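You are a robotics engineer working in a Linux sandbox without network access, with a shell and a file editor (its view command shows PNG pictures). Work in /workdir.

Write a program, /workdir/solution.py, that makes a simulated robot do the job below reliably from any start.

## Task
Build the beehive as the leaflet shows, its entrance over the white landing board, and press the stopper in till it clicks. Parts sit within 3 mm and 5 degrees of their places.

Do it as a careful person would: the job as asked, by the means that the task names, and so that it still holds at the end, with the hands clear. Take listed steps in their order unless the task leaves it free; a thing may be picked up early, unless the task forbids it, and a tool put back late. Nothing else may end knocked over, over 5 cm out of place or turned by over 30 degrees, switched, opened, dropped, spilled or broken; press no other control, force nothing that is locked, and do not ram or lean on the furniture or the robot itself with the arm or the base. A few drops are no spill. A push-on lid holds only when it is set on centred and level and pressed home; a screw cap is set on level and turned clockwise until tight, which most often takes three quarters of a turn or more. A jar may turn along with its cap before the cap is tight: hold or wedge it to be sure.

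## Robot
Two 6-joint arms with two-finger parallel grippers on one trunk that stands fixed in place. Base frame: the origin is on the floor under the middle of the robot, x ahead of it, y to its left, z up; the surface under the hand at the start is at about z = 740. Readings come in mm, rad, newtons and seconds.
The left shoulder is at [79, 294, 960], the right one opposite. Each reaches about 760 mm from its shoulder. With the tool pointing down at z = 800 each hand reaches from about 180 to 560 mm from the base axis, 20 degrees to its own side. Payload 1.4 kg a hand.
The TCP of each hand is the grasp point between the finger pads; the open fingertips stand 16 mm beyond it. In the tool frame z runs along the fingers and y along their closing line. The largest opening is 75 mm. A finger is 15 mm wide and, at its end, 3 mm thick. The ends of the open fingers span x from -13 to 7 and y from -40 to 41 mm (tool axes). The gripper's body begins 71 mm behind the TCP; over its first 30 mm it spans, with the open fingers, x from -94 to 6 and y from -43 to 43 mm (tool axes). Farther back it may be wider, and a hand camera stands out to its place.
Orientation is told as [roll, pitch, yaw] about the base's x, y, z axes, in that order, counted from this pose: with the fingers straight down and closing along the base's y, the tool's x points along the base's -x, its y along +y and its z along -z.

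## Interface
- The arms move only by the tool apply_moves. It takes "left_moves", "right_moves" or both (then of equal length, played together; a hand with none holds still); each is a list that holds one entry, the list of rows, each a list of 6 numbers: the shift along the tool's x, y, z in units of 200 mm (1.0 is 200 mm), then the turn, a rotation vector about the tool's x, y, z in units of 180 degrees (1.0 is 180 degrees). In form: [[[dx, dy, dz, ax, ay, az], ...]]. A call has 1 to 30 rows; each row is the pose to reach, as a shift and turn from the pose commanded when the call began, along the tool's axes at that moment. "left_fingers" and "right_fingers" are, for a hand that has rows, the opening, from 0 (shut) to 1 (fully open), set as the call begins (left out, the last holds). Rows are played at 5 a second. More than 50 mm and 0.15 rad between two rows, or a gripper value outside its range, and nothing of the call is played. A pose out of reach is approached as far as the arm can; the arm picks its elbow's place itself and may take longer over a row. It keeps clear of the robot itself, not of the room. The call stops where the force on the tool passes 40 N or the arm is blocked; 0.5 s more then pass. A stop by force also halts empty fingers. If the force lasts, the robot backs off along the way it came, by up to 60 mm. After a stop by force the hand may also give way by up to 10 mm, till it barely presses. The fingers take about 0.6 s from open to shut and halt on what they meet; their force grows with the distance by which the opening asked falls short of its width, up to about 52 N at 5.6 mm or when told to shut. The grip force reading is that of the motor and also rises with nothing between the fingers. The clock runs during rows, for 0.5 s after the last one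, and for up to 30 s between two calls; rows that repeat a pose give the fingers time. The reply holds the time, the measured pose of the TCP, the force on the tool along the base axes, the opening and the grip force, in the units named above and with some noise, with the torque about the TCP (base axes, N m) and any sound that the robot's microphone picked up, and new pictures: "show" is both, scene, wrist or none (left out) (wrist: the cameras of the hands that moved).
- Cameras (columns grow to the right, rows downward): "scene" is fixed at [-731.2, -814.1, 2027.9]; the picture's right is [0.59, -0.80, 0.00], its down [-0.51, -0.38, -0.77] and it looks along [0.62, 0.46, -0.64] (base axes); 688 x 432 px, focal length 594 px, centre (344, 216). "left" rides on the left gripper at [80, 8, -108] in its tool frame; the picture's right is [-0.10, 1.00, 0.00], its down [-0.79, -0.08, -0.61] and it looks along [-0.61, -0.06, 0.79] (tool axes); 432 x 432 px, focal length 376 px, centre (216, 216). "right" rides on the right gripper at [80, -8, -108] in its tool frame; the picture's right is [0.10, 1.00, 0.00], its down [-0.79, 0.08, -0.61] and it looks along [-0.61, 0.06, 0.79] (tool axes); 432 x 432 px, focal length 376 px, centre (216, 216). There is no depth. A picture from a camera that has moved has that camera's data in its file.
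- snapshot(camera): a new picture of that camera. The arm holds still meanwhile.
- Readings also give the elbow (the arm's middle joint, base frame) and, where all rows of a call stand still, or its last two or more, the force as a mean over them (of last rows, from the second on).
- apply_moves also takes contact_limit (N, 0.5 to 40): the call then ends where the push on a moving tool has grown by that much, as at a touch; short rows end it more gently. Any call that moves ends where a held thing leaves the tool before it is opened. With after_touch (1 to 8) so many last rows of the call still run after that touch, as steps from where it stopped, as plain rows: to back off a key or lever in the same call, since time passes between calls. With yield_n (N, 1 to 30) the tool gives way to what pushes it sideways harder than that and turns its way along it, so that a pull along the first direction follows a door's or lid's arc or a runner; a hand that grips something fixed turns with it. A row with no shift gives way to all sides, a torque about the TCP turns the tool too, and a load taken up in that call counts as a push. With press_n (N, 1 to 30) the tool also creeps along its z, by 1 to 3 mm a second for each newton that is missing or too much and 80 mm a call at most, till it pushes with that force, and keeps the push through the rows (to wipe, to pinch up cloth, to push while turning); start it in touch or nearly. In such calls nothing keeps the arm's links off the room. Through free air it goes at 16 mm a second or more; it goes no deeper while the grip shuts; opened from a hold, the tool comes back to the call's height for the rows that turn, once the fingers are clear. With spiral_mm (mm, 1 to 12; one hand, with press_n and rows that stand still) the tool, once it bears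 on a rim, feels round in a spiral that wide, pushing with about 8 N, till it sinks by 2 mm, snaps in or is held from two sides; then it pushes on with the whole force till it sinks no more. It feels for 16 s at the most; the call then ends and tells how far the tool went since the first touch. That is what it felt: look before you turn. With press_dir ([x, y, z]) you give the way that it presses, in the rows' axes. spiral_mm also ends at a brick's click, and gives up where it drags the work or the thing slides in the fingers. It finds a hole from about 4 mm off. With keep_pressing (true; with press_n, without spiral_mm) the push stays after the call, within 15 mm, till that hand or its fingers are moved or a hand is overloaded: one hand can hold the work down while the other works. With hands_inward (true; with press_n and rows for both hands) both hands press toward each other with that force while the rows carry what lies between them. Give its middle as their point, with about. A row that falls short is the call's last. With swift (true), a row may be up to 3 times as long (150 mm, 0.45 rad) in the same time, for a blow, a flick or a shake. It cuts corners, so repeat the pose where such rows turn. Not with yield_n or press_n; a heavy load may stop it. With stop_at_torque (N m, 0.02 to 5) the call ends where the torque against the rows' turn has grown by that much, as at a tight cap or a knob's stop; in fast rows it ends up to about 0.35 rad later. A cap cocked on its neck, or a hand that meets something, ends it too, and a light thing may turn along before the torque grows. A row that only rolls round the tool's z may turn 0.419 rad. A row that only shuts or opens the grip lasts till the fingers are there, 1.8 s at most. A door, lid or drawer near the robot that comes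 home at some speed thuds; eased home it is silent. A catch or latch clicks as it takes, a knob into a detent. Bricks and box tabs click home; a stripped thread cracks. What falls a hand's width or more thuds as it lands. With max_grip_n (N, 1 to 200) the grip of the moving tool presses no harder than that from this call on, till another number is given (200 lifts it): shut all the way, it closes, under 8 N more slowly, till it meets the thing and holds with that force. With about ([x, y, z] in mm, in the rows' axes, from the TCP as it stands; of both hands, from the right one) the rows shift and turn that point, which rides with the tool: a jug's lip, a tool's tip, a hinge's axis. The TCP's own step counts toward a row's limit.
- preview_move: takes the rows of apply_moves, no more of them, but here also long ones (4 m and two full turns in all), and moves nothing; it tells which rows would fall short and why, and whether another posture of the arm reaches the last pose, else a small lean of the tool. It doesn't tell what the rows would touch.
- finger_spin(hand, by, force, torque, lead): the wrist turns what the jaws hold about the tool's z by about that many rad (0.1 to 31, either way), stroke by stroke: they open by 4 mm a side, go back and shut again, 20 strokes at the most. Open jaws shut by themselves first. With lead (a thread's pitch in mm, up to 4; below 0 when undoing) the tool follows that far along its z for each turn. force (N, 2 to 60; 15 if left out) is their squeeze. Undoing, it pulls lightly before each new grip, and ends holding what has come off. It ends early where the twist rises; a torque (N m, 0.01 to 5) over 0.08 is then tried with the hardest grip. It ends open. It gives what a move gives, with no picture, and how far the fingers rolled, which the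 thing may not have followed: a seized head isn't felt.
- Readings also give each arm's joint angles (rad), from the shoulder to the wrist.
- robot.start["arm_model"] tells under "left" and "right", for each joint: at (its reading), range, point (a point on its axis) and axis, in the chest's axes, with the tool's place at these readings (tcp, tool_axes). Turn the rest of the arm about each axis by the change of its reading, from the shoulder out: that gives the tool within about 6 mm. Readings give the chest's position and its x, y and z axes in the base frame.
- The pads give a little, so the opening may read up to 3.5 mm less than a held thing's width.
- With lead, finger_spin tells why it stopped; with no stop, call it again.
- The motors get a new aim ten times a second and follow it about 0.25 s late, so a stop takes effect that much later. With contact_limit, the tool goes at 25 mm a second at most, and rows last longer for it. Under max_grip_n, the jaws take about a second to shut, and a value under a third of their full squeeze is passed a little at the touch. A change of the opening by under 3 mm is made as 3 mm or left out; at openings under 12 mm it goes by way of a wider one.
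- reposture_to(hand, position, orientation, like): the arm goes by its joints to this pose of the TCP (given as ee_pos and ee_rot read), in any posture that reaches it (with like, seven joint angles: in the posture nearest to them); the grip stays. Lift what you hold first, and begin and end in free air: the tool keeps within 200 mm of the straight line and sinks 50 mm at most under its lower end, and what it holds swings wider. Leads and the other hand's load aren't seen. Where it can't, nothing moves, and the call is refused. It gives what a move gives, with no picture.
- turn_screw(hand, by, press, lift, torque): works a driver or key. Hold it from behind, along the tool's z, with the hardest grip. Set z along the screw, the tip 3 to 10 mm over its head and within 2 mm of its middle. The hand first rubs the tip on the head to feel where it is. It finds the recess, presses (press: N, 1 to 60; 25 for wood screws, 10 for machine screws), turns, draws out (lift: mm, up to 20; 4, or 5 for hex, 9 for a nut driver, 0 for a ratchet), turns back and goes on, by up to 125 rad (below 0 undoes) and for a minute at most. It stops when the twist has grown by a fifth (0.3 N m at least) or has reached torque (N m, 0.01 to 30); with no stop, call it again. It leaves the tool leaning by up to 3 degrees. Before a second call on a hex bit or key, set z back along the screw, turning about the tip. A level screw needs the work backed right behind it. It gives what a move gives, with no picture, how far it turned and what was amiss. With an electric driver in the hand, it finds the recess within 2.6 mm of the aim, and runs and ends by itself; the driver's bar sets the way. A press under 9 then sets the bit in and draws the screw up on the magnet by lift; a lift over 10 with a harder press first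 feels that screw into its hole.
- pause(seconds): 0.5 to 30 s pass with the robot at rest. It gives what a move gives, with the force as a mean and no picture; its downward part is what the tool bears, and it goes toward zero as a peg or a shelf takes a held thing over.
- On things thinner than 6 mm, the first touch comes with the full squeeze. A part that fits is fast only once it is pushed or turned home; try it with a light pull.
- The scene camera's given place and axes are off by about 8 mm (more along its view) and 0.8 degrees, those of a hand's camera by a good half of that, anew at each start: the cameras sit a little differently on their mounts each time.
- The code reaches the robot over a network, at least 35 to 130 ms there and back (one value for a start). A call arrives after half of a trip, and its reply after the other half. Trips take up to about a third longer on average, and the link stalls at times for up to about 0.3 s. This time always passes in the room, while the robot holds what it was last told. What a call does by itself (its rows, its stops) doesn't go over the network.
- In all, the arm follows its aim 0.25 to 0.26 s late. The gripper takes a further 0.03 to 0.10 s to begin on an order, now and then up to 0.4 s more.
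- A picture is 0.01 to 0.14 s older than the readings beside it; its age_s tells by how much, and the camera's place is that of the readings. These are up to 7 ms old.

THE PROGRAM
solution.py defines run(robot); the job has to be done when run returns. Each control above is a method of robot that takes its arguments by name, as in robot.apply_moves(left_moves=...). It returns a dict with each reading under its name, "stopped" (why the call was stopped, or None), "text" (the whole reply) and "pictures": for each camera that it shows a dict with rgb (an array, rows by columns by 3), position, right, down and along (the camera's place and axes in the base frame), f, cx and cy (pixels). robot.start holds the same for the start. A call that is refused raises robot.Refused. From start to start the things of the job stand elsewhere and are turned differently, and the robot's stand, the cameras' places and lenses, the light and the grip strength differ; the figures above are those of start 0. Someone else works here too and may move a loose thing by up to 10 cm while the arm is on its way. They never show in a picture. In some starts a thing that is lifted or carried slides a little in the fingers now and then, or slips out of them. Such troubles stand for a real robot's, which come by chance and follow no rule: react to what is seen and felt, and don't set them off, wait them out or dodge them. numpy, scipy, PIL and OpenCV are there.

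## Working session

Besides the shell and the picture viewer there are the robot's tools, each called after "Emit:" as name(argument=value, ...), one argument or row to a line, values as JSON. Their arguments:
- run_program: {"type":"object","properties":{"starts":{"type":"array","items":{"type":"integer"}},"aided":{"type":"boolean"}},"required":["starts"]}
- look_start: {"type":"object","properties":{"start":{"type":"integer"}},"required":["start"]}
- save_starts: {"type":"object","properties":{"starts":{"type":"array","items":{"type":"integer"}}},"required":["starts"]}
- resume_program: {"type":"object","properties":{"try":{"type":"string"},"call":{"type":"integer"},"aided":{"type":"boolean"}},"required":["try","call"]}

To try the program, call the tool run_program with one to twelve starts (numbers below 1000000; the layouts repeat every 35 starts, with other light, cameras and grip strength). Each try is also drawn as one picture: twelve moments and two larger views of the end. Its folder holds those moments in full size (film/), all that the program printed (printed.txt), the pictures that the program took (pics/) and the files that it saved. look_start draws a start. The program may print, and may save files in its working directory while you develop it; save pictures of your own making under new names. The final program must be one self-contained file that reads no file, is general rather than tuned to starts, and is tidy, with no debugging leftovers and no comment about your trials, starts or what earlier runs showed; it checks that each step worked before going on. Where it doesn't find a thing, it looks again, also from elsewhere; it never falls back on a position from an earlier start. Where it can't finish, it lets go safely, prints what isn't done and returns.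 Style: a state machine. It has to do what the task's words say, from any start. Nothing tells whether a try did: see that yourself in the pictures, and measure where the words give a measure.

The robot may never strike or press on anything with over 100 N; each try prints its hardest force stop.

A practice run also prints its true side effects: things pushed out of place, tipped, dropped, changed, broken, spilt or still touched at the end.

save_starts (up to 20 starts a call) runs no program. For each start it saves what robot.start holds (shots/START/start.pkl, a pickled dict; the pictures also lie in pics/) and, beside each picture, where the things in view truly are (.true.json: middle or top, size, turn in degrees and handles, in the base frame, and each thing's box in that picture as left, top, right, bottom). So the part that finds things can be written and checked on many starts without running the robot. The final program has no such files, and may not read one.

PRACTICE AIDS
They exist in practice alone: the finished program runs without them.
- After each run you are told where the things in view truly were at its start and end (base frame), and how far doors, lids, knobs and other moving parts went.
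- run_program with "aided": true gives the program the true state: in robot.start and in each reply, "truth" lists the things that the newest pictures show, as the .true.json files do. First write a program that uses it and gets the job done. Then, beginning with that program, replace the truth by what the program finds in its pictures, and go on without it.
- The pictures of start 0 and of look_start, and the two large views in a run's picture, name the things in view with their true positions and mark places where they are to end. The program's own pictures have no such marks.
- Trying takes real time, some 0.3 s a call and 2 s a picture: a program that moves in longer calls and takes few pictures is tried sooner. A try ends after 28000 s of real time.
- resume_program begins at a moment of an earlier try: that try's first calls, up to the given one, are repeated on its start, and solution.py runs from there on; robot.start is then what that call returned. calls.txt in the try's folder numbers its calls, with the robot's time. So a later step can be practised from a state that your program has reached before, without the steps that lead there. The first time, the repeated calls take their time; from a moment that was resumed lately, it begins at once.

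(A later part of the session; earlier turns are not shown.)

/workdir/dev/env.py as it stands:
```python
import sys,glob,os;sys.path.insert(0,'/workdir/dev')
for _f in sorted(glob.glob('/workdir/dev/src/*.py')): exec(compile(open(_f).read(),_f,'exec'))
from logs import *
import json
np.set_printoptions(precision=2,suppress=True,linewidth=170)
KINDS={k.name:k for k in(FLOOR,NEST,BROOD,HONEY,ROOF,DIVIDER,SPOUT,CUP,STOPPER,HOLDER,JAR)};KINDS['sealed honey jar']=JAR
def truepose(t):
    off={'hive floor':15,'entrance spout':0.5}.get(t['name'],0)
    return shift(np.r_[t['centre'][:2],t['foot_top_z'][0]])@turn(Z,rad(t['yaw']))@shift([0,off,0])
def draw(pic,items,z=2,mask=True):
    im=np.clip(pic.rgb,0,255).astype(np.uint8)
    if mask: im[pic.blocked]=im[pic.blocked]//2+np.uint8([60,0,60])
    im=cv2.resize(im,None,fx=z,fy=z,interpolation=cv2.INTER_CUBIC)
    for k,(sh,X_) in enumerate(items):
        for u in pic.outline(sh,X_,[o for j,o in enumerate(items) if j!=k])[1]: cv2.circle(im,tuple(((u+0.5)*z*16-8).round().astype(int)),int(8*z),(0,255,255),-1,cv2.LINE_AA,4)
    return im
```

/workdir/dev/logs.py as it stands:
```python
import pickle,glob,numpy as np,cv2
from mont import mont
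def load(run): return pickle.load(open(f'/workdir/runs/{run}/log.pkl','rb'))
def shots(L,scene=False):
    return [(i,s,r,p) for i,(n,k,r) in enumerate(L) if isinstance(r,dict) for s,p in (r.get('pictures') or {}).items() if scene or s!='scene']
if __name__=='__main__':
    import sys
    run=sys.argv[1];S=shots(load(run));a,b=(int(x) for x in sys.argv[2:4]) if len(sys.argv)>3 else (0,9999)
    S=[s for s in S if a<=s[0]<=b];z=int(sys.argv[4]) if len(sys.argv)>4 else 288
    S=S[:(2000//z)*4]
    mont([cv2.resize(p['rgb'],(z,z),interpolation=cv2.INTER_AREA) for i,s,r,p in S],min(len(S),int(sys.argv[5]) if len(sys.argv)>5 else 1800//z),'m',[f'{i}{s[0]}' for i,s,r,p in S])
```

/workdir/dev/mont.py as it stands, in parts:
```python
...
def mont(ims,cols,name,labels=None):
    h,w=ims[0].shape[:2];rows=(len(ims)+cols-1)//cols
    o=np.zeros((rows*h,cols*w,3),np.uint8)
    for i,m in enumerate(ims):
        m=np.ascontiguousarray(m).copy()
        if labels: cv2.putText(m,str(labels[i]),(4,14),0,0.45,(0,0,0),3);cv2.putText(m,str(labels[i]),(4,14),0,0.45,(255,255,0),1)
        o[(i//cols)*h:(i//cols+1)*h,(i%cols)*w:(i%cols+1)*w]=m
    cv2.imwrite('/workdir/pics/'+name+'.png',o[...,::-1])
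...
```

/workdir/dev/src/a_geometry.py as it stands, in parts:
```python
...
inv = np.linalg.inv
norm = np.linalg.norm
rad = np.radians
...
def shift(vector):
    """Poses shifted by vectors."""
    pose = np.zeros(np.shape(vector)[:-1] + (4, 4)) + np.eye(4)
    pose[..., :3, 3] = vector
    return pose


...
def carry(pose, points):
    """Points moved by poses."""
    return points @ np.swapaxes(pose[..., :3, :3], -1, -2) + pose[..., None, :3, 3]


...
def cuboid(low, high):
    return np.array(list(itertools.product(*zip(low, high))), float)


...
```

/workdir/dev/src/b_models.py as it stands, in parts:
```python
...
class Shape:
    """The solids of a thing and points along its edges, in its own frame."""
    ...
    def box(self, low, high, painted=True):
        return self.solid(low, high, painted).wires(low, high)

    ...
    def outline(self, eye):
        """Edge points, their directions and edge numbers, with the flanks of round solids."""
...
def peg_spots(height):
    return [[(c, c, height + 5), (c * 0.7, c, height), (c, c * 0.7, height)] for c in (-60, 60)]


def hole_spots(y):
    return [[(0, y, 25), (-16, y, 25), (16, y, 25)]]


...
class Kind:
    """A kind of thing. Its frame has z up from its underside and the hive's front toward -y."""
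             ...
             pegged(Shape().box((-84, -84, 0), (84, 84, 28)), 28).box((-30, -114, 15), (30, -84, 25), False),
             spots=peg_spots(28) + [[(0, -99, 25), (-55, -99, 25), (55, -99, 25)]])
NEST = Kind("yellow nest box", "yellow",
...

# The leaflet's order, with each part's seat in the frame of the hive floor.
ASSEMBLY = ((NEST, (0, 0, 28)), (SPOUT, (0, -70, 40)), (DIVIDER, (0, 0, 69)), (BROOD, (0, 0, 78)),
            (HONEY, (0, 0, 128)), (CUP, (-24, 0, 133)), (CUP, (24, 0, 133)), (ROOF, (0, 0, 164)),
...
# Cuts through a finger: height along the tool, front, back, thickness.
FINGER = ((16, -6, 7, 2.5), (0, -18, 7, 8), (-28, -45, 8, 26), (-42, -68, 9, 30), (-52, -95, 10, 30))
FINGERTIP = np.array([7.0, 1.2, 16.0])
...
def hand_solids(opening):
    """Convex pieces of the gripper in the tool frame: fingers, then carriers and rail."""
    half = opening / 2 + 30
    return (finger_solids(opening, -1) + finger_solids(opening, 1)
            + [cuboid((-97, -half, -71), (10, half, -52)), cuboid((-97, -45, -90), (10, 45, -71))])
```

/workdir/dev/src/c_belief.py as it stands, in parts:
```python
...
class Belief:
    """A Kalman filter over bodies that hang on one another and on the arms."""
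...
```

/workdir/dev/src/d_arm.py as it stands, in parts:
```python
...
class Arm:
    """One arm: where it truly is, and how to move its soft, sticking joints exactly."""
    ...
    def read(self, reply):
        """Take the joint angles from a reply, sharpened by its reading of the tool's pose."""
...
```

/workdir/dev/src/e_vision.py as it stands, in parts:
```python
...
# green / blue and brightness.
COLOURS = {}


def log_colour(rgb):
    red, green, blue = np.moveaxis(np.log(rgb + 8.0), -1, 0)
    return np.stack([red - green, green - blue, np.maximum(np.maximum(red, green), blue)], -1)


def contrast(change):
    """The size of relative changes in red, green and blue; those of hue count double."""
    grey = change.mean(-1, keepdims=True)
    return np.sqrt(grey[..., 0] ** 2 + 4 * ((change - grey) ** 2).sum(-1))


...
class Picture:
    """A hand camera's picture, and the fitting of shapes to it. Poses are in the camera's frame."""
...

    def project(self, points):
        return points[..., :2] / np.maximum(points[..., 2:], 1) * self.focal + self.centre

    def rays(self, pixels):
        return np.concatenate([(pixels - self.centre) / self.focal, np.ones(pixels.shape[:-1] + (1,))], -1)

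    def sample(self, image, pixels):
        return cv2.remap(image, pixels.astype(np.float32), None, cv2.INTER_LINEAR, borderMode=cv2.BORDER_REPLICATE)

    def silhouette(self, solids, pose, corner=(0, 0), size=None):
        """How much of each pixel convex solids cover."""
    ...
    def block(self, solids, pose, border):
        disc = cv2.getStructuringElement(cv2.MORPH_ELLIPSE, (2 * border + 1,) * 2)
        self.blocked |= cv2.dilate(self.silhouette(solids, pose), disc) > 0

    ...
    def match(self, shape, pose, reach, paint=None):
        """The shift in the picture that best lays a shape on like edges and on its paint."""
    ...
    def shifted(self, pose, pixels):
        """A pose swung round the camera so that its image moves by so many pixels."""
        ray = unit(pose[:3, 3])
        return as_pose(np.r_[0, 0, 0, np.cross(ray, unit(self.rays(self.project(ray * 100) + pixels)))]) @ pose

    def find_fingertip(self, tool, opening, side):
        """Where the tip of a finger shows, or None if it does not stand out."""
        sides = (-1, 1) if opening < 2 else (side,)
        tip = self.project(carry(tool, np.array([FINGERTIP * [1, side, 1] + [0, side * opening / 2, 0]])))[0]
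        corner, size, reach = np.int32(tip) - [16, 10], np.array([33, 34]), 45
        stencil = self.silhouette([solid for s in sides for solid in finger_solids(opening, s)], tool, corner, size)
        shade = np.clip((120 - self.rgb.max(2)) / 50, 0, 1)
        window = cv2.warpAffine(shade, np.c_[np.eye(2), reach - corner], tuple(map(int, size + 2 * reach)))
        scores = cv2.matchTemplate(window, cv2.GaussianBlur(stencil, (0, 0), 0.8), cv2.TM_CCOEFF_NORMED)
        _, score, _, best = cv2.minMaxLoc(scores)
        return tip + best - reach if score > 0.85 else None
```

Emit:
run_program(
  starts=[1,6,12,13,18,19,28,33],
  aided=true,
)

```text
start 1: the program ran to its end; ended at 20 s after 13 calls; force stops 0; side effects: none; picture: runs/011_start1/film.png
truly, at the start (base frame, mm): hive floor middle [389.0, 172.0, 759.0], turned -84.0 degrees; yellow nest box middle [267.0, 363.0, 770.0], turned -95.0 degrees; entrance spout middle [579.0, 93.0, 753.0], turned -21.0 degrees; brood divider middle [293.0, -76.0, 752.0], turned -60.0 degrees; green brood box middle [490.0, 367.0, 770.0], turned -91.0 degrees; blue honey box middle [440.0, 575.0, 763.0], turned 109.0 degrees; feeder cup middle [648.0, -299.0, 753.0], turned -37.0 degrees; feeder cup middle [548.0, -211.0, 753.0], turned 103.0 degrees; red hive roof middle [510.0, -53.0, 758.0], turned -71.0 degrees; vent stopper middle [344.0, -237.0, 753.0], turned -146.0 degrees; stopper holder middle [420.0, -245.0, 748.0], turned -90.0 degrees
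truly, at the end (base frame, mm): hive floor middle [389.0, 172.0, 759.0], turned -84.0 degrees; yellow nest box middle [267.0, 363.0, 770.0], turned -95.0 degrees; entrance spout middle [579.0, 93.0, 753.0], turned -21.0 degrees; brood divider middle [293.0, -76.0, 752.0], turned -60.0 degrees; green brood box middle [490.0, 367.0, 770.0], turned -91.0 degrees; blue honey box middle [440.0, 575.0, 763.0], turned 109.0 degrees; feeder cup middle [648.0, -299.0, 753.0], turned -37.0 degrees; feeder cup middle [548.0, -211.0, 753.0], turned 103.0 degrees; red hive roof middle [510.0, -53.0, 758.0], turned -71.0 degrees; vent stopper middle [344.0, -237.0, 753.0], turned -146.0 degrees; stopper holder middle [420.0, -245.0, 748.0], turned -90.0 degrees
real 21 cpu 0 sim 20.0 calls 14 pics 15 began 18:42:08

start 6: the program ran to its end; ended at 22 s after 13 calls; force stops 0; side effects: none; picture: runs/011_start6/film.png
truly, at the start (base frame, mm): hive floor middle [422.0, 96.0, 759.0], turned -90.0 degrees; yellow nest box middle [310.0, 301.0, 770.0], turned -77.0 degrees; entrance spout middle [296.0, -283.0, 753.0], turned 24.0 degrees; brood divider middle [312.0, -102.0, 752.0], turned 37.0 degrees; green brood box middle [542.0, 332.0, 770.0], turned 176.0 degrees; blue honey box middle [405.0, 589.0, 763.0], turned 7.0 degrees; feeder cup middle [359.0, -254.0, 753.0], turned -71.0 degrees; feeder cup middle [539.0, -227.0, 753.0], turned 141.0 degrees; red hive roof middle [543.0, -100.0, 758.0], turned -92.0 degrees; vent stopper middle [411.0, -406.0, 753.0], turned 122.0 degrees; stopper holder middle [470.0, -295.0, 748.0], turned -90.0 degrees
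truly, at the end (base frame, mm): hive floor middle [422.0, 96.0, 759.0], turned -90.0 degrees; yellow nest box middle [310.0, 301.0, 770.0], turned -77.0 degrees; entrance spout middle [296.0, -283.0, 753.0], turned 24.0 degrees; brood divider middle [312.0, -102.0, 752.0], turned 37.0 degrees; green brood box middle [542.0, 332.0, 770.0], turned 176.0 degrees; blue honey box middle [405.0, 589.0, 763.0], turned 7.0 degrees; feeder cup middle [359.0, -254.0, 753.0], turned -71.0 degrees; feeder cup middle [539.0, -227.0, 753.0], turned 141.0 degrees; red hive roof middle [543.0, -100.0, 758.0], turned -92.0 degrees
real 25 cpu 0 sim 21.9 calls 14 pics 15 began 18:41:43

start 12: the program ran to its end; ended at 22 s after 13 calls; force stops 0; side effects: none; picture: runs/011_start12/film.png
truly, at the start (base frame, mm): hive floor middle [510.0, 154.0, 759.0], turned 170.0 degrees; yellow nest box middle [285.0, 301.0, 770.0], turned 106.0 degrees; entrance spout middle [348.0, 2.0, 753.0], turned -113.0 degrees; brood divider middle [261.0, 105.0, 752.0], turned 59.0 degrees; green brood box middle [470.0, 391.0, 770.0], turned -92.0 degrees; blue honey box middle [507.0, 579.0, 763.0], turned -24.0 degrees; feeder cup middle [622.0, -185.0, 753.0], turned -68.0 degrees; feeder cup middle [328.0, -136.0, 753.0], turned 153.0 degrees; red hive roof middle [483.0, -65.0, 758.0], turned -2.0 degrees; vent stopper middle [244.0, -92.0, 753.0], turned -21.0 degrees; stopper holder middle [420.0, -245.0, 748.0], turned -90.0 degrees; leaflet middle [724.0, 132.0, 873.0], turned -89.0 degrees
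truly, at the end (base frame, mm): hive floor middle [510.0, 154.0, 759.0], turned 170.0 degrees; yellow nest box middle [285.0, 301.0, 770.0], turned 106.0 degrees; entrance spout middle [348.0, 2.0, 753.0], turned -113.0 degrees; brood divider middle [261.0, 105.0, 752.0], turned 59.0 degrees; green brood box middle [470.0, 391.0, 770.0], turned -92.0 degrees; blue honey box middle [507.0, 579.0, 763.0], turned -24.0 degrees; feeder cup middle [622.0, -185.0, 753.0], turned -68.0 degrees; feeder cup middle [328.0, -136.0, 753.0], turned 153.0 degrees; red hive roof middle [483.0, -65.0, 758.0], turned -2.0 degrees; vent stopper middle [244.0, -92.0, 753.0], turned -21.0 degrees; stopper holder middle [420.0, -245.0, 748.0], turned -90.0 degrees
real 22 cpu 0 sim 21.6 calls 14 pics 15 began 18:42:05

start 13: the program ran to its end; ended at 21 s after 13 calls; force stops 0; side effects: none; picture: runs/011_start13/film.png
truly, at the start (base frame, mm): hive floor middle [395.0, 70.0, 759.0], turned 2.0 degrees; yellow nest box middle [335.0, 292.0, 770.0], turned -88.0 degrees; entrance spout middle [507.0, -376.0, 753.0], turned -29.0 degrees; brood divider middle [317.0, -260.0, 752.0], turned -177.0 degrees; green brood box middle [523.0, 275.0, 770.0], turned -1.0 degrees; blue honey box middle [505.0, 491.0, 763.0], turned 134.0 degrees; feeder cup middle [545.0, -314.0, 753.0], turned -158.0 degrees; feeder cup middle [514.0, -464.0, 753.0], turned -145.0 degrees; red hive roof middle [488.0, -160.0, 758.0], turned -102.0 degrees; vent stopper middle [600.0, -297.0, 753.0], turned -40.0 degrees; stopper holder middle [420.0, -345.0, 748.0], turned -90.0 degrees
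truly, at the end (base frame, mm): hive floor middle [395.0, 70.0, 759.0], turned 2.0 degrees; yellow nest box middle [335.0, 292.0, 770.0], turned -88.0 degrees; entrance spout middle [507.0, -376.0, 753.0], turned -29.0 degrees; brood divider middle [317.0, -260.0, 752.0], turned -177.0 degrees; green brood box middle [523.0, 275.0, 770.0], turned -1.0 degrees; blue honey box middle [505.0, 491.0, 763.0], turned 134.0 degrees; feeder cup middle [545.0, -314.0, 753.0], turned -158.0 degrees; feeder cup middle [514.0, -464.0, 753.0], turned -145.0 degrees; red hive roof middle [488.0, -160.0, 758.0], turned -102.0 degrees; vent stopper middle [600.0, -297.0, 753.0], turned -40.0 degrees; stopper holder middle [420.0, -345.0, 748.0], turned -90.0 degrees; leaflet middle [733.0, 0.0, 873.0], turned -86.0 degrees
real 22 cpu 0 sim 21.1 calls 14 pics 15 began 18:42:11

start 18: the program ran to its end; ended at 21 s after 13 calls; force stops 0; side effects: none; picture: runs/011_start18/film.png
truly, at the start (base frame, mm): hive floor middle [436.0, 138.0, 759.0], turned -91.0 degrees; yellow nest box middle [255.0, 324.0, 770.0], turned -76.0 degrees; entrance spout middle [332.0, -63.0, 753.0], turned 71.0 degrees; brood divider middle [219.0, 42.0, 752.0], turned -163.0 degrees; green brood box middle [432.0, 339.0, 770.0], turned -85.0 degrees; blue honey box middle [433.0, 548.0, 763.0], turned 72.0 degrees; feeder cup middle [319.0, -356.0, 753.0], turned 88.0 degrees; feeder cup middle [285.0, -198.0, 753.0], turned 146.0 degrees; red hive roof middle [578.0, -230.0, 758.0], turned 176.0 degrees; vent stopper middle [482.0, -99.0, 753.0], turned -143.0 degrees; stopper holder middle [370.0, -295.0, 748.0], turned -90.0 degrees; leaflet middle [683.0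, 114.0, 873.0], turned -87.0 degrees
truly, at the end (base frame, mm): hive floor middle [436.0, 138.0, 759.0], turned -91.0 degrees; yellow nest box middle [255.0, 324.0, 770.0], turned -76.0 degrees; entrance spout middle [332.0, -63.0, 753.0], turned 71.0 degrees; brood divider middle [219.0, 42.0, 752.0], turned -163.0 degrees; green brood box middle [432.0, 339.0, 770.0], turned -85.0 degrees; blue honey box middle [433.0, 548.0, 763.0], turned 72.0 degrees; feeder cup middle [319.0, -356.0, 753.0], turned 88.0 degrees; feeder cup middle [285.0, -198.0, 753.0], turned 146.0 degrees; red hive roof middle [578.0, -230.0, 758.0], turned 176.0 degrees; vent stopper middle [482.0, -99.0, 753.0], turned -143.0 degrees; stopper holder middle [370.0, -295.0, 748.0], turned -90.0 degrees; leaflet middle [683.0, 114.0, 873.0], turned -87.0 degrees
real 24 cpu 0 sim 21.3 calls 14 pics 15 began 18:41:44

start 19: the program ran to its end; ended at 21 s after 13 calls; force stops 0; side effects: none; picture: runs/011_start19/film.png
truly, at the start (base frame, mm): hive floor middle [371.0, 63.0, 759.0], turned 98.0 degrees; yellow nest box middle [289.0, 287.0, 770.0], turned -102.0 degrees; entrance spout middle [318.0, -98.0, 753.0], turned 74.0 degrees; brood divider middle [263.0, -254.0, 752.0], turned 4.0 degrees; green brood box middle [465.0, 270.0, 770.0], turned -90.0 degrees; blue honey box middle [327.0, 523.0, 763.0], turned 83.0 degrees; feeder cup middle [617.0, -280.0, 753.0], turned 68.0 degrees; feeder cup middle [220.0, -136.0, 753.0], turned 53.0 degrees; red hive roof middle [443.0, -163.0, 758.0], turned -93.0 degrees; stopper holder middle [370.0, -345.0, 748.0], turned -90.0 degrees; leaflet middle [670.0, 81.0, 873.0], turned -95.0 degrees
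truly, at the end (base frame, mm): hive floor middle [371.0, 63.0, 759.0], turned 98.0 degrees; yellow nest box middle [289.0, 287.0, 770.0], turned -102.0 degrees; entrance spout middle [318.0, -98.0, 753.0], turned 74.0 degrees; brood divider middle [263.0, -254.0, 752.0], turned 4.0 degrees; green brood box middle [465.0, 270.0, 770.0], turned -90.0 degrees; blue honey box middle [327.0, 523.0, 763.0], turned 83.0 degrees; feeder cup middle [617.0, -280.0, 753.0], turned 68.0 degrees; feeder cup middle [220.0, -136.0, 753.0], turned 53.0 degrees; red hive roof middle [443.0, -163.0, 758.0], turned -93.0 degrees; stopper holder middle [370.0, -345.0, 748.0], turned -90.0 degrees; leaflet middle [670.0, 81.0, 873.0], turned -95.0 degrees
real 23 cpu 0 sim 20.9 calls 14 pics 15 began 18:41:43

start 28: the program ran to its end; ended at 21 s after 13 calls; force stops 0; side effects: none; picture: runs/011_start28/film.png
truly, at the start (base frame, mm): hive floor middle [276.0, 97.0, 759.0], turned -180.0 degrees; yellow nest box middle [339.0, 334.0, 770.0], turned 73.0 degrees; entrance spout middle [233.0, -233.0, 753.0], turned -69.0 degrees; brood divider middle [294.0, -103.0, 752.0], turned 112.0 degrees; green brood box middle [519.0, 321.0, 770.0], turned -87.0 degrees; blue honey box middle [371.0, 542.0, 763.0], turned 12.0 degrees; feeder cup middle [630.0, -304.0, 753.0], turned 174.0 degrees; red hive roof middle [510.0, -83.0, 758.0], turned -90.0 degrees; vent stopper middle [456.0, 66.0, 753.0], turned 178.0 degrees; stopper holder middle [420.0, -295.0, 748.0], turned -90.0 degrees; leaflet middle [725.0, 96.0, 873.0], turned -95.0 degrees
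truly, at the end (base frame, mm): hive floor middle [276.0, 97.0, 759.0], turned -180.0 degrees; yellow nest box middle [339.0, 334.0, 770.0], turned 73.0 degrees; entrance spout middle [233.0, -233.0, 753.0], turned -69.0 degrees; brood divider middle [294.0, -103.0, 752.0], turned 112.0 degrees; green brood box middle [519.0, 321.0, 770.0], turned -87.0 degrees; blue honey box middle [371.0, 542.0, 763.0], turned 12.0 degrees; feeder cup middle [630.0, -304.0, 753.0], turned 174.0 degrees; feeder cup middle [463.0, -371.0, 753.0], turned 79.0 degrees; red hive roof middle [510.0, -83.0, 758.0], turned -90.0 degrees; vent stopper middle [456.0, 66.0, 753.0], turned 178.0 degrees; stopper holder middle [420.0, -295.0, 748.0], turned -90.0 degrees
real 20 cpu 0 sim 21.4 calls 14 pics 15 began 18:42:13

start 33: the program ran to its end; ended at 21 s after 13 calls; force stops 0; side effects: none; picture: runs/011_start33/film.png
truly, at the start (base frame, mm): hive floor middle [367.0, 71.0, 759.0], turned -93.0 degrees; yellow nest box middle [244.0, 272.0, 770.0], turned -102.0 degrees; entrance spout middle [333.0, -487.0, 753.0], turned -145.0 degrees; brood divider middle [242.0, -95.0, 752.0], turned 173.0 degrees; green brood box middle [463.0, 265.0, 770.0], turned -85.0 degrees; blue honey box middle [408.0, 500.0, 763.0], turned 13.0 degrees; feeder cup middle [472.0, -285.0, 753.0], turned 67.0 degrees; feeder cup middle [194.0, -185.0, 753.0], turned -87.0 degrees; red hive roof middle [450.0, -147.0, 758.0], turned -12.0 degrees; vent stopper middle [282.0, -266.0, 753.0], turned -51.0 degrees; stopper holder middle [370.0, -345.0, 748.0], turned -90.0 degrees
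truly, at the end (base frame, mm): hive floor middle [367.0, 71.0, 759.0], turned -93.0 degrees; yellow nest box middle [244.0, 272.0, 770.0], turned -102.0 degrees; entrance spout middle [333.0, -487.0, 753.0], turned -145.0 degrees; brood divider middle [242.0, -95.0, 752.0], turned 173.0 degrees; green brood box middle [463.0, 265.0, 770.0], turned -85.0 degrees; blue honey box middle [408.0, 500.0, 763.0], turned 13.0 degrees; feeder cup middle [472.0, -285.0, 753.0], turned 67.0 degrees; feeder cup middle [194.0, -185.0, 753.0], turned -87.0 degrees; red hive roof middle [450.0, -147.0, 758.0], turned -12.0 degrees; vent stopper middle [282.0, -266.0, 753.0], turned -51.0 degrees; leaflet middle [681.0, 91.0, 873.0], turned -84.0 degrees
real 25 cpu 0 sim 21.4 calls 14 pics 15 began 18:41:46
```

```bash
cd /workdir/dev; python3 - <<'E'
s=open('src/e_vision.py').read()
i=s.index('    def find_fingertip')
s=s[:i]+'''
def find_fingertips(pictures, count):
    """The tips of the dark fingers, from pictures with the same opening and differing backgrounds."""
    light = np.max([picture.rgb.max(2) for picture in pictures], axis=0)
    _, labels = cv2.connectedComponents(cv2.morphologyEx(np.uint8(light < 105), cv2.MORPH_OPEN, np.ones((3, 3))))
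    hand = labels == np.bincount(labels[-20:].ravel(), labels[-20:].ravel() > 0).argmax()
    tips = []
    for columns in np.array_split(np.arange(hand.shape[1]), count):
        rows, at = np.nonzero(hand[:, columns])
        top = rows < rows.min() + 5
        tips.append([columns[at[top]].mean(), rows.min() - 0.5])
    return np.array(tips)


'''
open('src/e_vision.py','w').write(s)
E
cat > t_tip.py <<'E'
from env import *
class FR:
    def __init__(s,st): s.start=st
out=[];ims=[];acc={0:[],75:[]}
for run in sorted(glob.glob('/workdir/runs/011_*')):
    L=load(os.path.basename(run));B=Belief()
    for side in('left','right'):
        a=Arm(FR(L[0][2]),side,B);tool=inv(a.camera.local)
        P={w:[Picture(p) for i,s,r,p in shots(L) if s==side and abs(r[s+'_grip_width']-w)<2] for w in(0,75)}
        f=np.vstack([find_fingertips(P[75],2),find_fingertips(P[0],1)]);pic=P[0][0]
        tips=carry(tool,np.array([FINGERTIP*[1,k,1]+[0,k*37.5,0] for k in(-1,1,0)]));r=pic.rays(f)
        A=np.zeros((6,3));b=np.zeros(6)
        for k in range(3):
            for j in range(2): A[2*k+j,j]=1;A[2*k+j,2]=-r[k,j];b[2*k+j]=r[k,j]*tips[k,2]-tips[k,j]
        x=np.linalg.lstsq(A,b,rcond=None)[0];out.append(np.r_[a.camera.local[:3,:3]@x,A@x-b]);print(side,len(P[0]),len(P[75]),out[-1])
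        for w in(0,75):
            light=np.max([p.rgb.max(2) for p in P[w]],0);yy,zz=np.meshgrid(np.arange(-75,75,.25),np.arange(25,-75,-.25))
            acc[w].append(pic.sample(light,pic.project(carry(shift(x)@tool,np.dstack([np.full(yy.shape,7.),yy,zz])))))
out=np.array(out);print(out.mean(0),out.std(0))
for w in(0,75):
    m=np.median(acc[w],0);im=np.dstack([np.uint8(m)]*3).copy()
    for z in range(20,-75,-10): im[int((25-z)*4),::3]=(255,0,0)
    for y in range(-70,75,10): im[::3,int((y+75)*4)]=(255,0,0)
    ims.append(im)
    for z in(16,15,14,12,10,5,0,-5,-10,-20,-30,-40,-45,-50,-55,-60):
        d=m[int((25-z)*4)]<105;e=np.flatnonzero(d[1:]!=d[:-1])/4-75;print(w,z,e[:6],end='; ')
mont(ims,2,'m')
E
python3 t_tip.py
```

```text
left 3 4 [ 42.99   7.74 -90.89 -35.09 -14.35  30.72   5.98   4.36   8.37]
right 3 4 [-1.83 -4.56 -1.61 -0.   -0.22 -0.04  0.19  0.04  0.03]Traceback (most recent call last):
  File "/workdir/dev/t_tip.py", line 10, in <module>
    f=np.vstack([find_fingertips(P[75],2),find_fingertips(P[0],1)]);pic=P[0][0]
                 ~~~~~~~~~~~~~~~^^^^^^^^^
  File "/workdir/dev/src/e_vision.py", line 172, in find_fingertips
    top = rows < rows.min() + 5
                 ~~~~~~~~^^
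    return umr_minimum(a, axis, None, out, keepdims, initial, where)
ValueError: zero-size array to reduction operation minimum which has no identity
```

View /workdir/pics/m.png

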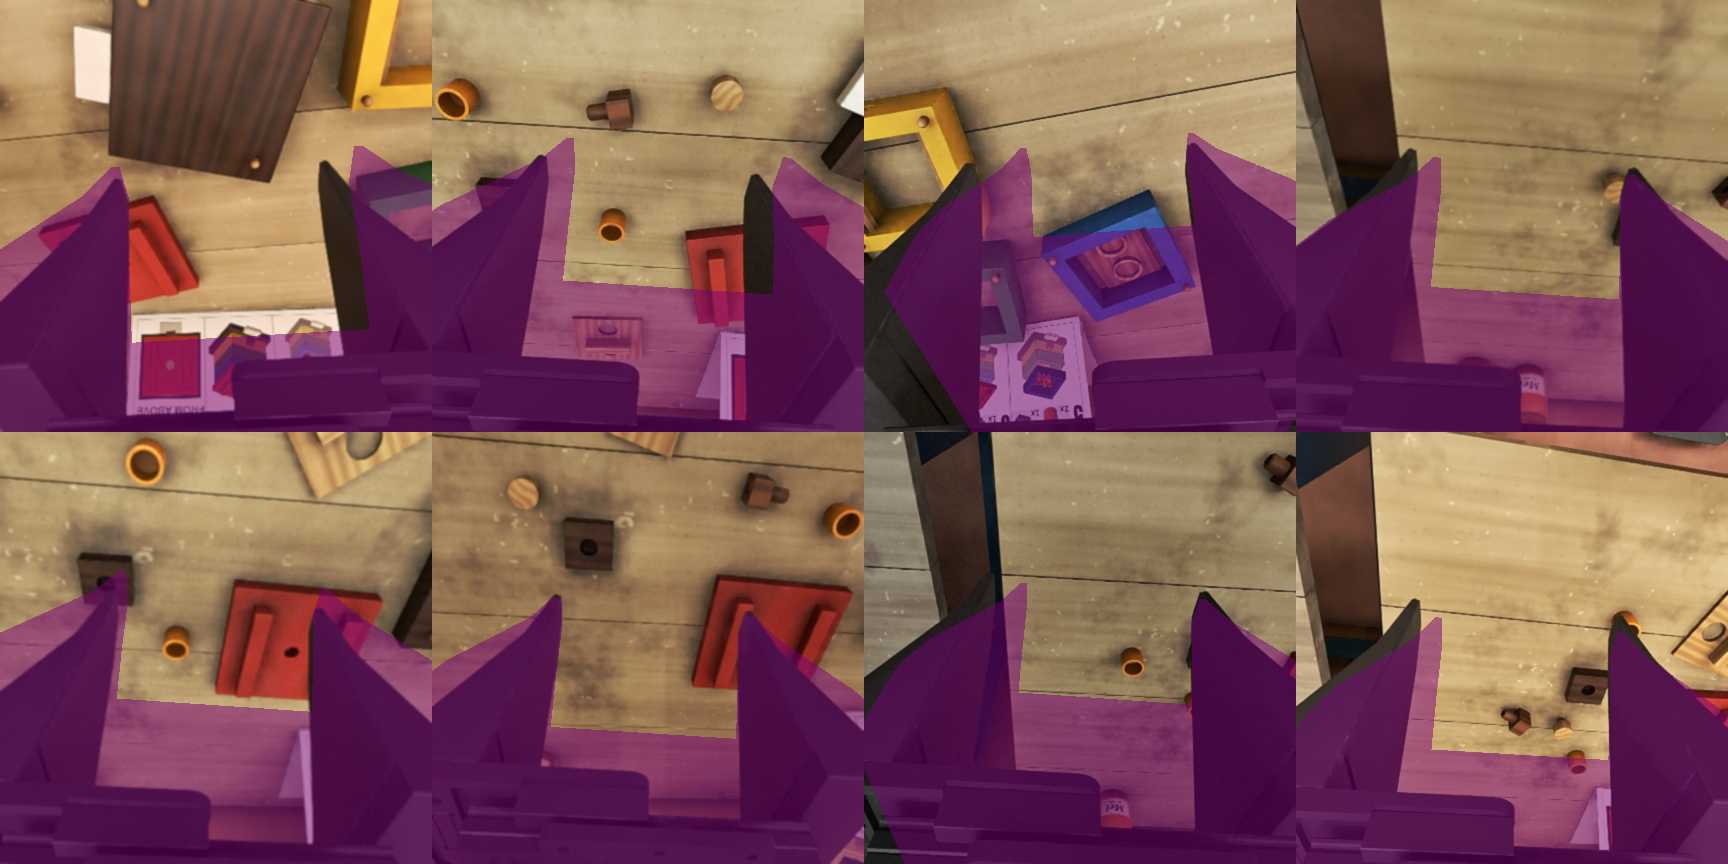

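```bash
cd /workdir/dev; python3 - <<'E'
s=open('src/e_vision.py').read()
s=s.replace("    hand = labels == np.bincount(labels[-20:].ravel(), labels[-20:].ravel() > 0).argmax()\n","    hand = np.isin(labels, labels[-120:]) & (labels > 0)\n    hand[-1] = True\n")
open('src/e_vision.py','w').write(s)
E
python3 t_tip.py
```

```text
left 3 4 [ 3.37 -3.12 -8.08  0.01  0.64 -0.07 -0.56  0.06 -0.09]
right 3 4 [-1.83 -4.56 -1.61 -0.   -0.22 -0.04  0.19  0.04  0.03]
left 3 4 [  3.87  -0.75 -12.38  -0.02   0.19  -0.03   0.01   0.05  -0.19]
right 3 4 [ 2.54  1.97 -7.49  0.05 -0.37 -0.01  0.34 -0.04  0.03]
left 3 4 [-8.02  2.89  2.16  0.03 -0.02  0.03 -0.01 -0.06  0.03]
right 3 4 [ 0.62 -0.62 -5.37 -0.01 -0.11 -0.04  0.2   0.05 -0.09]
left 3 4 [-2.3  -0.92 -8.21 -0.44 -0.33 -0.38 -0.2   0.81  0.52]
right 3 4 [ 1.37  1.85 -5.17 -0.06  0.17 -0.01 -0.33  0.07  0.16]
left 3 4 [ 0.66  1.88  1.08 -0.03  0.04 -0.03  0.05  0.05 -0.09]
right 3 4 [-0.9  -0.02 -0.39  0.1  -0.28  0.06  0.25 -0.15  0.03]
left 3 4 [ 3.66 -6.95  4.16  0.07  0.25  0.02 -0.28 -0.09  0.03]
right 3 4 [ -0.88  -1.44 -12.38   0.01  -0.02   0.01  -0.01  -0.02   0.04]
left 3 4 [-2.61 -4.31 -1.18 -0.05 -0.26 -0.01  0.22  0.06  0.04]
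right 3 4 [-3.03  8.54 -3.83 -0.03 -0.39 -0.08  0.23  0.11  0.16]
left 3 4 [ 5.53  6.09 -6.01 -0.06 -0.01 -0.05  0.09  0.11 -0.08]
right 3 4 [ 1.19  0.5  -3.47  0.02 -0.3  -0.03  0.27  0.01  0.03]
[ 0.2   0.06 -4.26 -0.03 -0.06 -0.04  0.03  0.07  0.04] [3.27 3.8  4.68 0.11 0.27 0.09 0.25 0.21 0.15]
0 16 [-1.    0.75]; 0 15 [-1.75  1.5 ]; 0 14 [-2.    1.75]; 0 12 [-2.25  2.25]; 0 10 [-2.75  2.5 ]; 0 5 [-3.5  3.5]; 0 0 [-4.5  4.5]; 0 -5 [-5.5   5.25]; 0 -10 [-6.25  6.25]; 0 -20 [-10.25  10.  ]; 0 -30 [-14.5   14.25]; 0 -40 [-18.5  18.5]; 0 -45 [-20.75  20.5 ]; 0 -50 [-22.5  22.5]; 0 -55 [-23.5  23. ]; 0 -60 [-23.25  23.25]; 75 16 [38.25 39.25]; 75 15 [-39.75 -37.25  36.75  39.75]; 75 14 [-40.   -36.5   36.25  40.  ]; 75 12 [-40.25 -36.    35.75  40.25]; 75 10 [-40.75 -35.5   35.25  40.5 ]; 75 5 [-41.5  -34.    33.75  41.5 ]; 75 0 [-42.5  -32.75  32.25  42.25]; 75 -5 [-43.25 -32.    31.25  43.25]; 75 -10 [-44.25 -31.25  30.5   44.25]; 75 -20 [-48.25 -29.75  28.5   48.25]; 75 -30 [-52.5  -28.25  27.    52.5 ]; 75 -40 [-25.25  25.5 ]; 75 -45 [-26.25 -25.25 -24.75  24.75]; 75 -50 [-25.75  24.  ]; 75 -55 [-25.   23.5]; 75 -60 [-23.5   22.75]; 
```

View /workdir/pics/m.png

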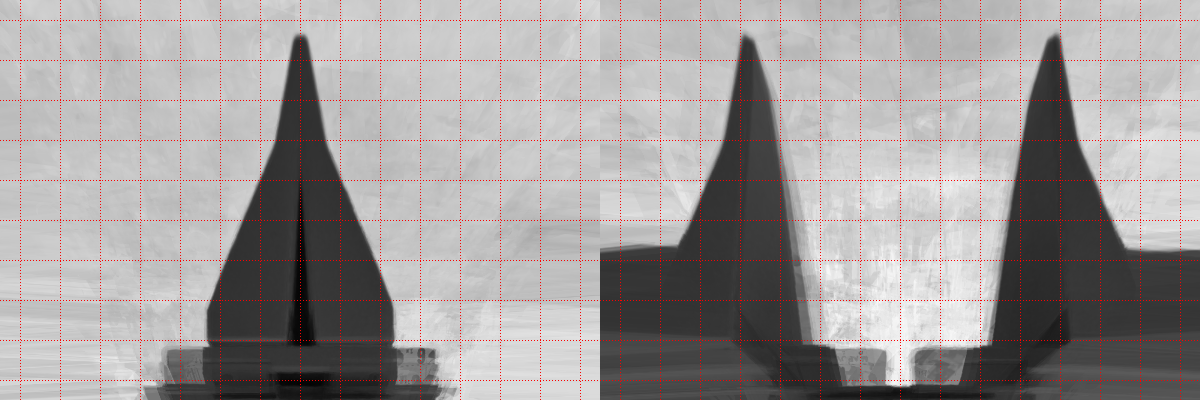

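```bash
cd /workdir/dev; python3 - <<'E'
s=open('src/b_models.py').read()
s=s.replace("FINGER = ((16, -6, 7, 2.5), (0, -18, 7, 8), (-28, -45, 8, 26), (-42, -68, 9, 30), (-52, -95, 10, 30))","FINGER = ((16, -5, 7, 2), (-10, -27, 7, 6.3), (-32, -50, 7, 15.5), (-52, -92, 7, 23), (-61, -94, 7, 23))")
s=s.replace("    half = opening / 2 + 30\n","    half = max(opening / 2 + 23, 36)\n").replace("cuboid((-97, -half, -71), (10, half, -52)), cuboid((-97, -45, -90), (10, 45, -71))","cuboid((-94, -half, -71), (7, half, -61)), cuboid((-94, -43, -101), (7, 43, -71))")
open('src/b_models.py','w').write(s)
E
cat > t_col.py <<'E'
from env import *
class FR:
    def __init__(s,st): s.start=st
ST={};Q={};import time
for run in sorted(glob.glob('/workdir/runs/011_*')+glob.glob('/workdir/runs/009_*')):
    L=load(os.path.basename(run));B=Belief()
    for side in('left','right'):
        a=Arm(FR(L[0][2]),side,B);V=[]
        for i,s,r,p in shots(L):
            if s!=side: continue
            a.read(r);pic=Picture(p);pic.block(hand_solids(a.opening),inv(a.camera.local),18);V.append((pic,a.camera.pose,r))
        ref=np.median(np.vstack([p.tint[:150].reshape(-1,3) for p,_,_ in V]),0);ST.setdefault('ref',[]).append(ref)
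        for pic,C,r in V:
            free=~pic.blocked;free[170:]=0
            for t in r['truth']:
                if t['name'] not in KINDS: continue
                k=KINDS[t['name']];X_=inv(C)@truepose(t)
                if len(pic.outline(k.shape,X_,[])[0])<0.8*len(pic.outline(k.shape,X_)[0]): continue
                d,sc=pic.match(k.shape,X_,50);X_=pic.shifted(X_,d)
                f=pic.fit(k.shape,X_,np.diag(np.square([15,15,15,.06,.06,.06])),widest=4);Q.setdefault(k.name,[]).append(f.quality)
                if f.quality<0.55: continue
                m=pic.silhouette(k.shape.hulls,f.pose)>0;m=(cv2.erode(np.uint8(m),np.ones((3,3)))>0)&~pic.blocked
                if m.sum()>20: ST.setdefault(k.name,[]).append(np.percentile(pic.tint[m]-ref,[10,50,90],axis=0))
            tb=pic.tint[free]-ref;tb=tb[norm(tb[:,:2],axis=1)<0.2]
            if len(tb)>20000: ST.setdefault('table',[]).append(np.percentile(tb,[3,50,97],axis=0))
print('ref',np.mean(ST['ref'],0),np.min(ST['ref'],0),np.max(ST['ref'],0))
for n,v in ST.items():
    if n=='ref': continue
    v=np.array(v);print(f'{n:16s}',len(v),*[f"| {np.percentile(v[:,0,c],10):5.2f} [{v[:,1,c].min():5.2f} {np.median(v[:,1,c]):5.2f} {v[:,1,c].max():5.2f}] {np.percentile(v[:,2,c],90):5.2f}" for c in range(3)],'q',np.percentile(Q.get(n,[0]),[5,25,50,90]))
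E
time python3 t_col.py
```

```text
ref [0.17 0.33 5.21] [0.09 0.17 5.03] [0.28 0.41 5.45]
table            240 | -0.07 [-0.05  0.00  0.05]  0.16 | -0.16 [-0.07  0.00  0.04]  0.12 | -0.98 [-0.57  0.01  0.32]  0.27 q [0. 0. 0. 0.]
feeder cup       93 |  0.17 [ 0.29  0.42  0.50]  0.54 |  0.33 [ 0.37  0.67  0.79]  0.96 | -0.90 [-0.59 -0.31 -0.07]  0.20 q [0.73 0.8  0.89 0.94]
green brood box  14 | -0.72 [-0.67 -0.64 -0.62] -0.46 |  0.10 [ 0.13  0.16  0.24]  0.23 | -1.23 [-0.93 -0.42 -0.23] -0.09 q [0.85 0.87 0.88 0.91]
yellow nest box  8 | -0.03 [-0.01  0.03  0.06]  0.26 |  0.36 [ 0.60  0.64  0.69]  0.83 | -0.43 [ 0.19  0.29  0.33]  0.37 q [0.77 0.8  0.81 0.84]
blue honey box   17 | -0.66 [-0.60 -0.57 -0.55] -0.31 | -0.81 [-0.77 -0.75 -0.67] -0.57 | -1.15 [-0.69 -0.22  0.17]  0.09 q [0.76 0.82 0.84 0.87]
stopper holder   46 |  0.08 [ 0.12  0.17  0.25]  0.24 | -0.15 [-0.14 -0.07  0.02]  0.05 | -1.58 [-1.07 -0.88 -0.74] -0.62 q [0.84 0.88 0.92 0.95]
entrance spout   41 |  0.15 [ 0.20  0.28  0.37]  0.37 | -0.05 [-0.06  0.05  0.15]  0.20 | -1.31 [-1.01 -0.59 -0.37] -0.12 q [0.77 0.81 0.85 0.89]
red hive roof    23 |  0.73 [ 0.81  0.87  0.92]  1.00 | -0.20 [-0.18 -0.16 -0.11] -0.05 | -0.80 [-0.23 -0.07  0.06]  0.11 q [0.74 0.75 0.83 0.88]
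vent stopper     41 |  0.02 [ 0.03  0.10  0.52]  0.23 |  0.08 [ 0.08  0.15  0.81]  0.26 | -0.90 [-0.35  0.07  0.18]  0.23 q [0.54 0.84 0.88 0.93]
honey jar        22 | -0.08 [ 0.26  0.30  0.34]  0.52 | -0.11 [ 0.29  0.60  0.66]  0.77 | -0.77 [-0.50 -0.30 -0.00]  0.19 q [0.73 0.76 0.77 0.83]
hive floor       16 |  0.06 [ 0.07  0.13  0.18]  0.21 | -0.18 [-0.18 -0.10 -0.06] -0.00 | -1.14 [-0.99 -0.75 -0.60] -0.48 q [0.74 0.8  0.84 0.88]
brood divider    33 |  0.01 [ 0.04  0.09  0.17]  0.22 | -0.03 [ 0.06  0.11  0.18]  0.21 | -0.61 [-0.18  0.04  0.18]  0.24 q [0.78 0.84 0.86 0.92]
real	0m13.678s
user	0m13.682s
sys	0m0.128s
```

```bash
cd /workdir/dev; python3 - <<'E'
s=open('src/e_vision.py').read()
s=s.replace('''COLOURS = {}
''','''COLOURS = {
    "yellow": ((0.08, 0.65, 0.1), (0.2, 0.3, 0.9)),
    "green": ((-0.62, 0.17, -0.5), (0.28, 0.25, 1.2)),
    "blue": ((-0.55, -0.72, -0.4), (0.3, 0.3, 1.2)),
    "red": ((0.87, -0.13, -0.3), (0.28, 0.22, 1.0)),
    "orange": ((0.4, 0.66, -0.4), (0.22, 0.34, 0.9)),
    "brown": ((0.29, 0.06, -0.8), (0.16, 0.18, 0.65)),
    "dark": ((0.16, -0.08, -1.1), (0.13, 0.17, 0.65)),
    "pale": ((0.14, 0.18, -0.1), (0.12, 0.14, 0.6)),
    "white": ((-0.18, -0.32, 0.2), (0.16, 0.17, 0.45)),
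}
''')
s=s.replace('''    def project(self, points):''','''    def paint(self, colour, table):
        """How well each pixel agrees with a colour, from 0 to 1."""
        middle, spread = COLOURS[colour]
        tint = self.tint - table
        if colour == "pale":
            bare = np.float32((norm(tint[..., :2], axis=-1) < 0.15) & ~self.blocked)[..., None]
            near = cv2.blur(np.dstack([tint * bare, bare]), (121, 121))
            tint = tint - near[..., :3] / (near[..., 3:] + 0.1)
        return np.float32(np.exp(-0.7 * (((tint - middle) / spread) ** 2).sum(-1) ** 2))

    def stands_out(self, spot, pose):
        """Evidence, for or against, that the first of three points differs from the other two."""
        pixels = self.project(carry(pose, spot))
        centre, *beside = np.log(self.sample(self.rgb, pixels[None])[0] + 12)
        size = abs(np.linalg.det(pixels[1:] - pixels[0])) / 2
        return np.clip(contrast(centre - beside).min() - 0.27, -0.2, 0.2) * 5 * np.clip(size / 120 - 0.2, 0, 1)

    def project(self, points):''')
open('src/e_vision.py','w').write(s)
s=open('src/b_models.py').read()
s=s.replace("return [[(c, c, height + 5), (c * 0.7, c, height), (c, c * 0.7, height)] for c in (-60, 60)]","return [np.array([(c, c, height + 3), (c * 0.7, c, height), (c, c * 0.7, height)]) for c in (-60, 60)]")
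s=s.replace("return [[(0, y, 25), (-16, y, 25), (16, y, 25)]]","return [np.array([(0, y, 25), (-14, y, 33), (14, y, 33)])]")
s=s.replace("[[(0, -99, 25), (-55, -99, 25), (55, -99, 25)]]","[np.array([(0, -102, 25), (-55, -108, 25), (55, -108, 25)])]")
s=s.replace('''
# The leaflet's order''','''LEAFLET = Kind("leaflet", "white", Shape().box((-210, -20, 0), (210, 0, 297)))
LEAFLET_LEAN = rad(27)

# The leaflet's order''')
open('src/b_models.py','w').write(s)
E
cat > t_paint.py <<'E'
from env import *
class FR:
    def __init__(s,st): s.start=st
ims=[]
for run,idx in(('009_start16',(10,11)),('011_start19',(9,12)),('011_start28',(2,10)),('011_start13',(9,3))):
    L=load(run);B=Belief();S=shots(L)
    for i,s,r,p in S:
        if i not in idx: continue
        a=Arm(FR(L[0][2]),s,B);a.read(r);pic=Picture(p);pic.block(hand_solids(a.opening),inv(a.camera.local),10)
        ref=np.median(np.vstack([Picture(q).tint[:150].reshape(-1,3) for _,s2,_,q in S if s2==s]),0)
        im=np.zeros((432,432,3))
        for c,col in dict(yellow=(255,255,0),green=(0,200,0),blue=(0,0,255),red=(255,0,0),orange=(255,128,0),brown=(200,0,200),dark=(0,120,120),pale=(255,200,200),white=(130,130,130)).items():
            im=np.maximum(im,pic.paint(c,ref)[...,None]*col)
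        ims+=[cv2.resize(p['rgb'],(324,324)),cv2.resize(np.uint8(im*~pic.blocked[...,None]),(324,324))]
mont(ims,6,'m')
E
python3 t_paint.py
```

```text
(no output)
```

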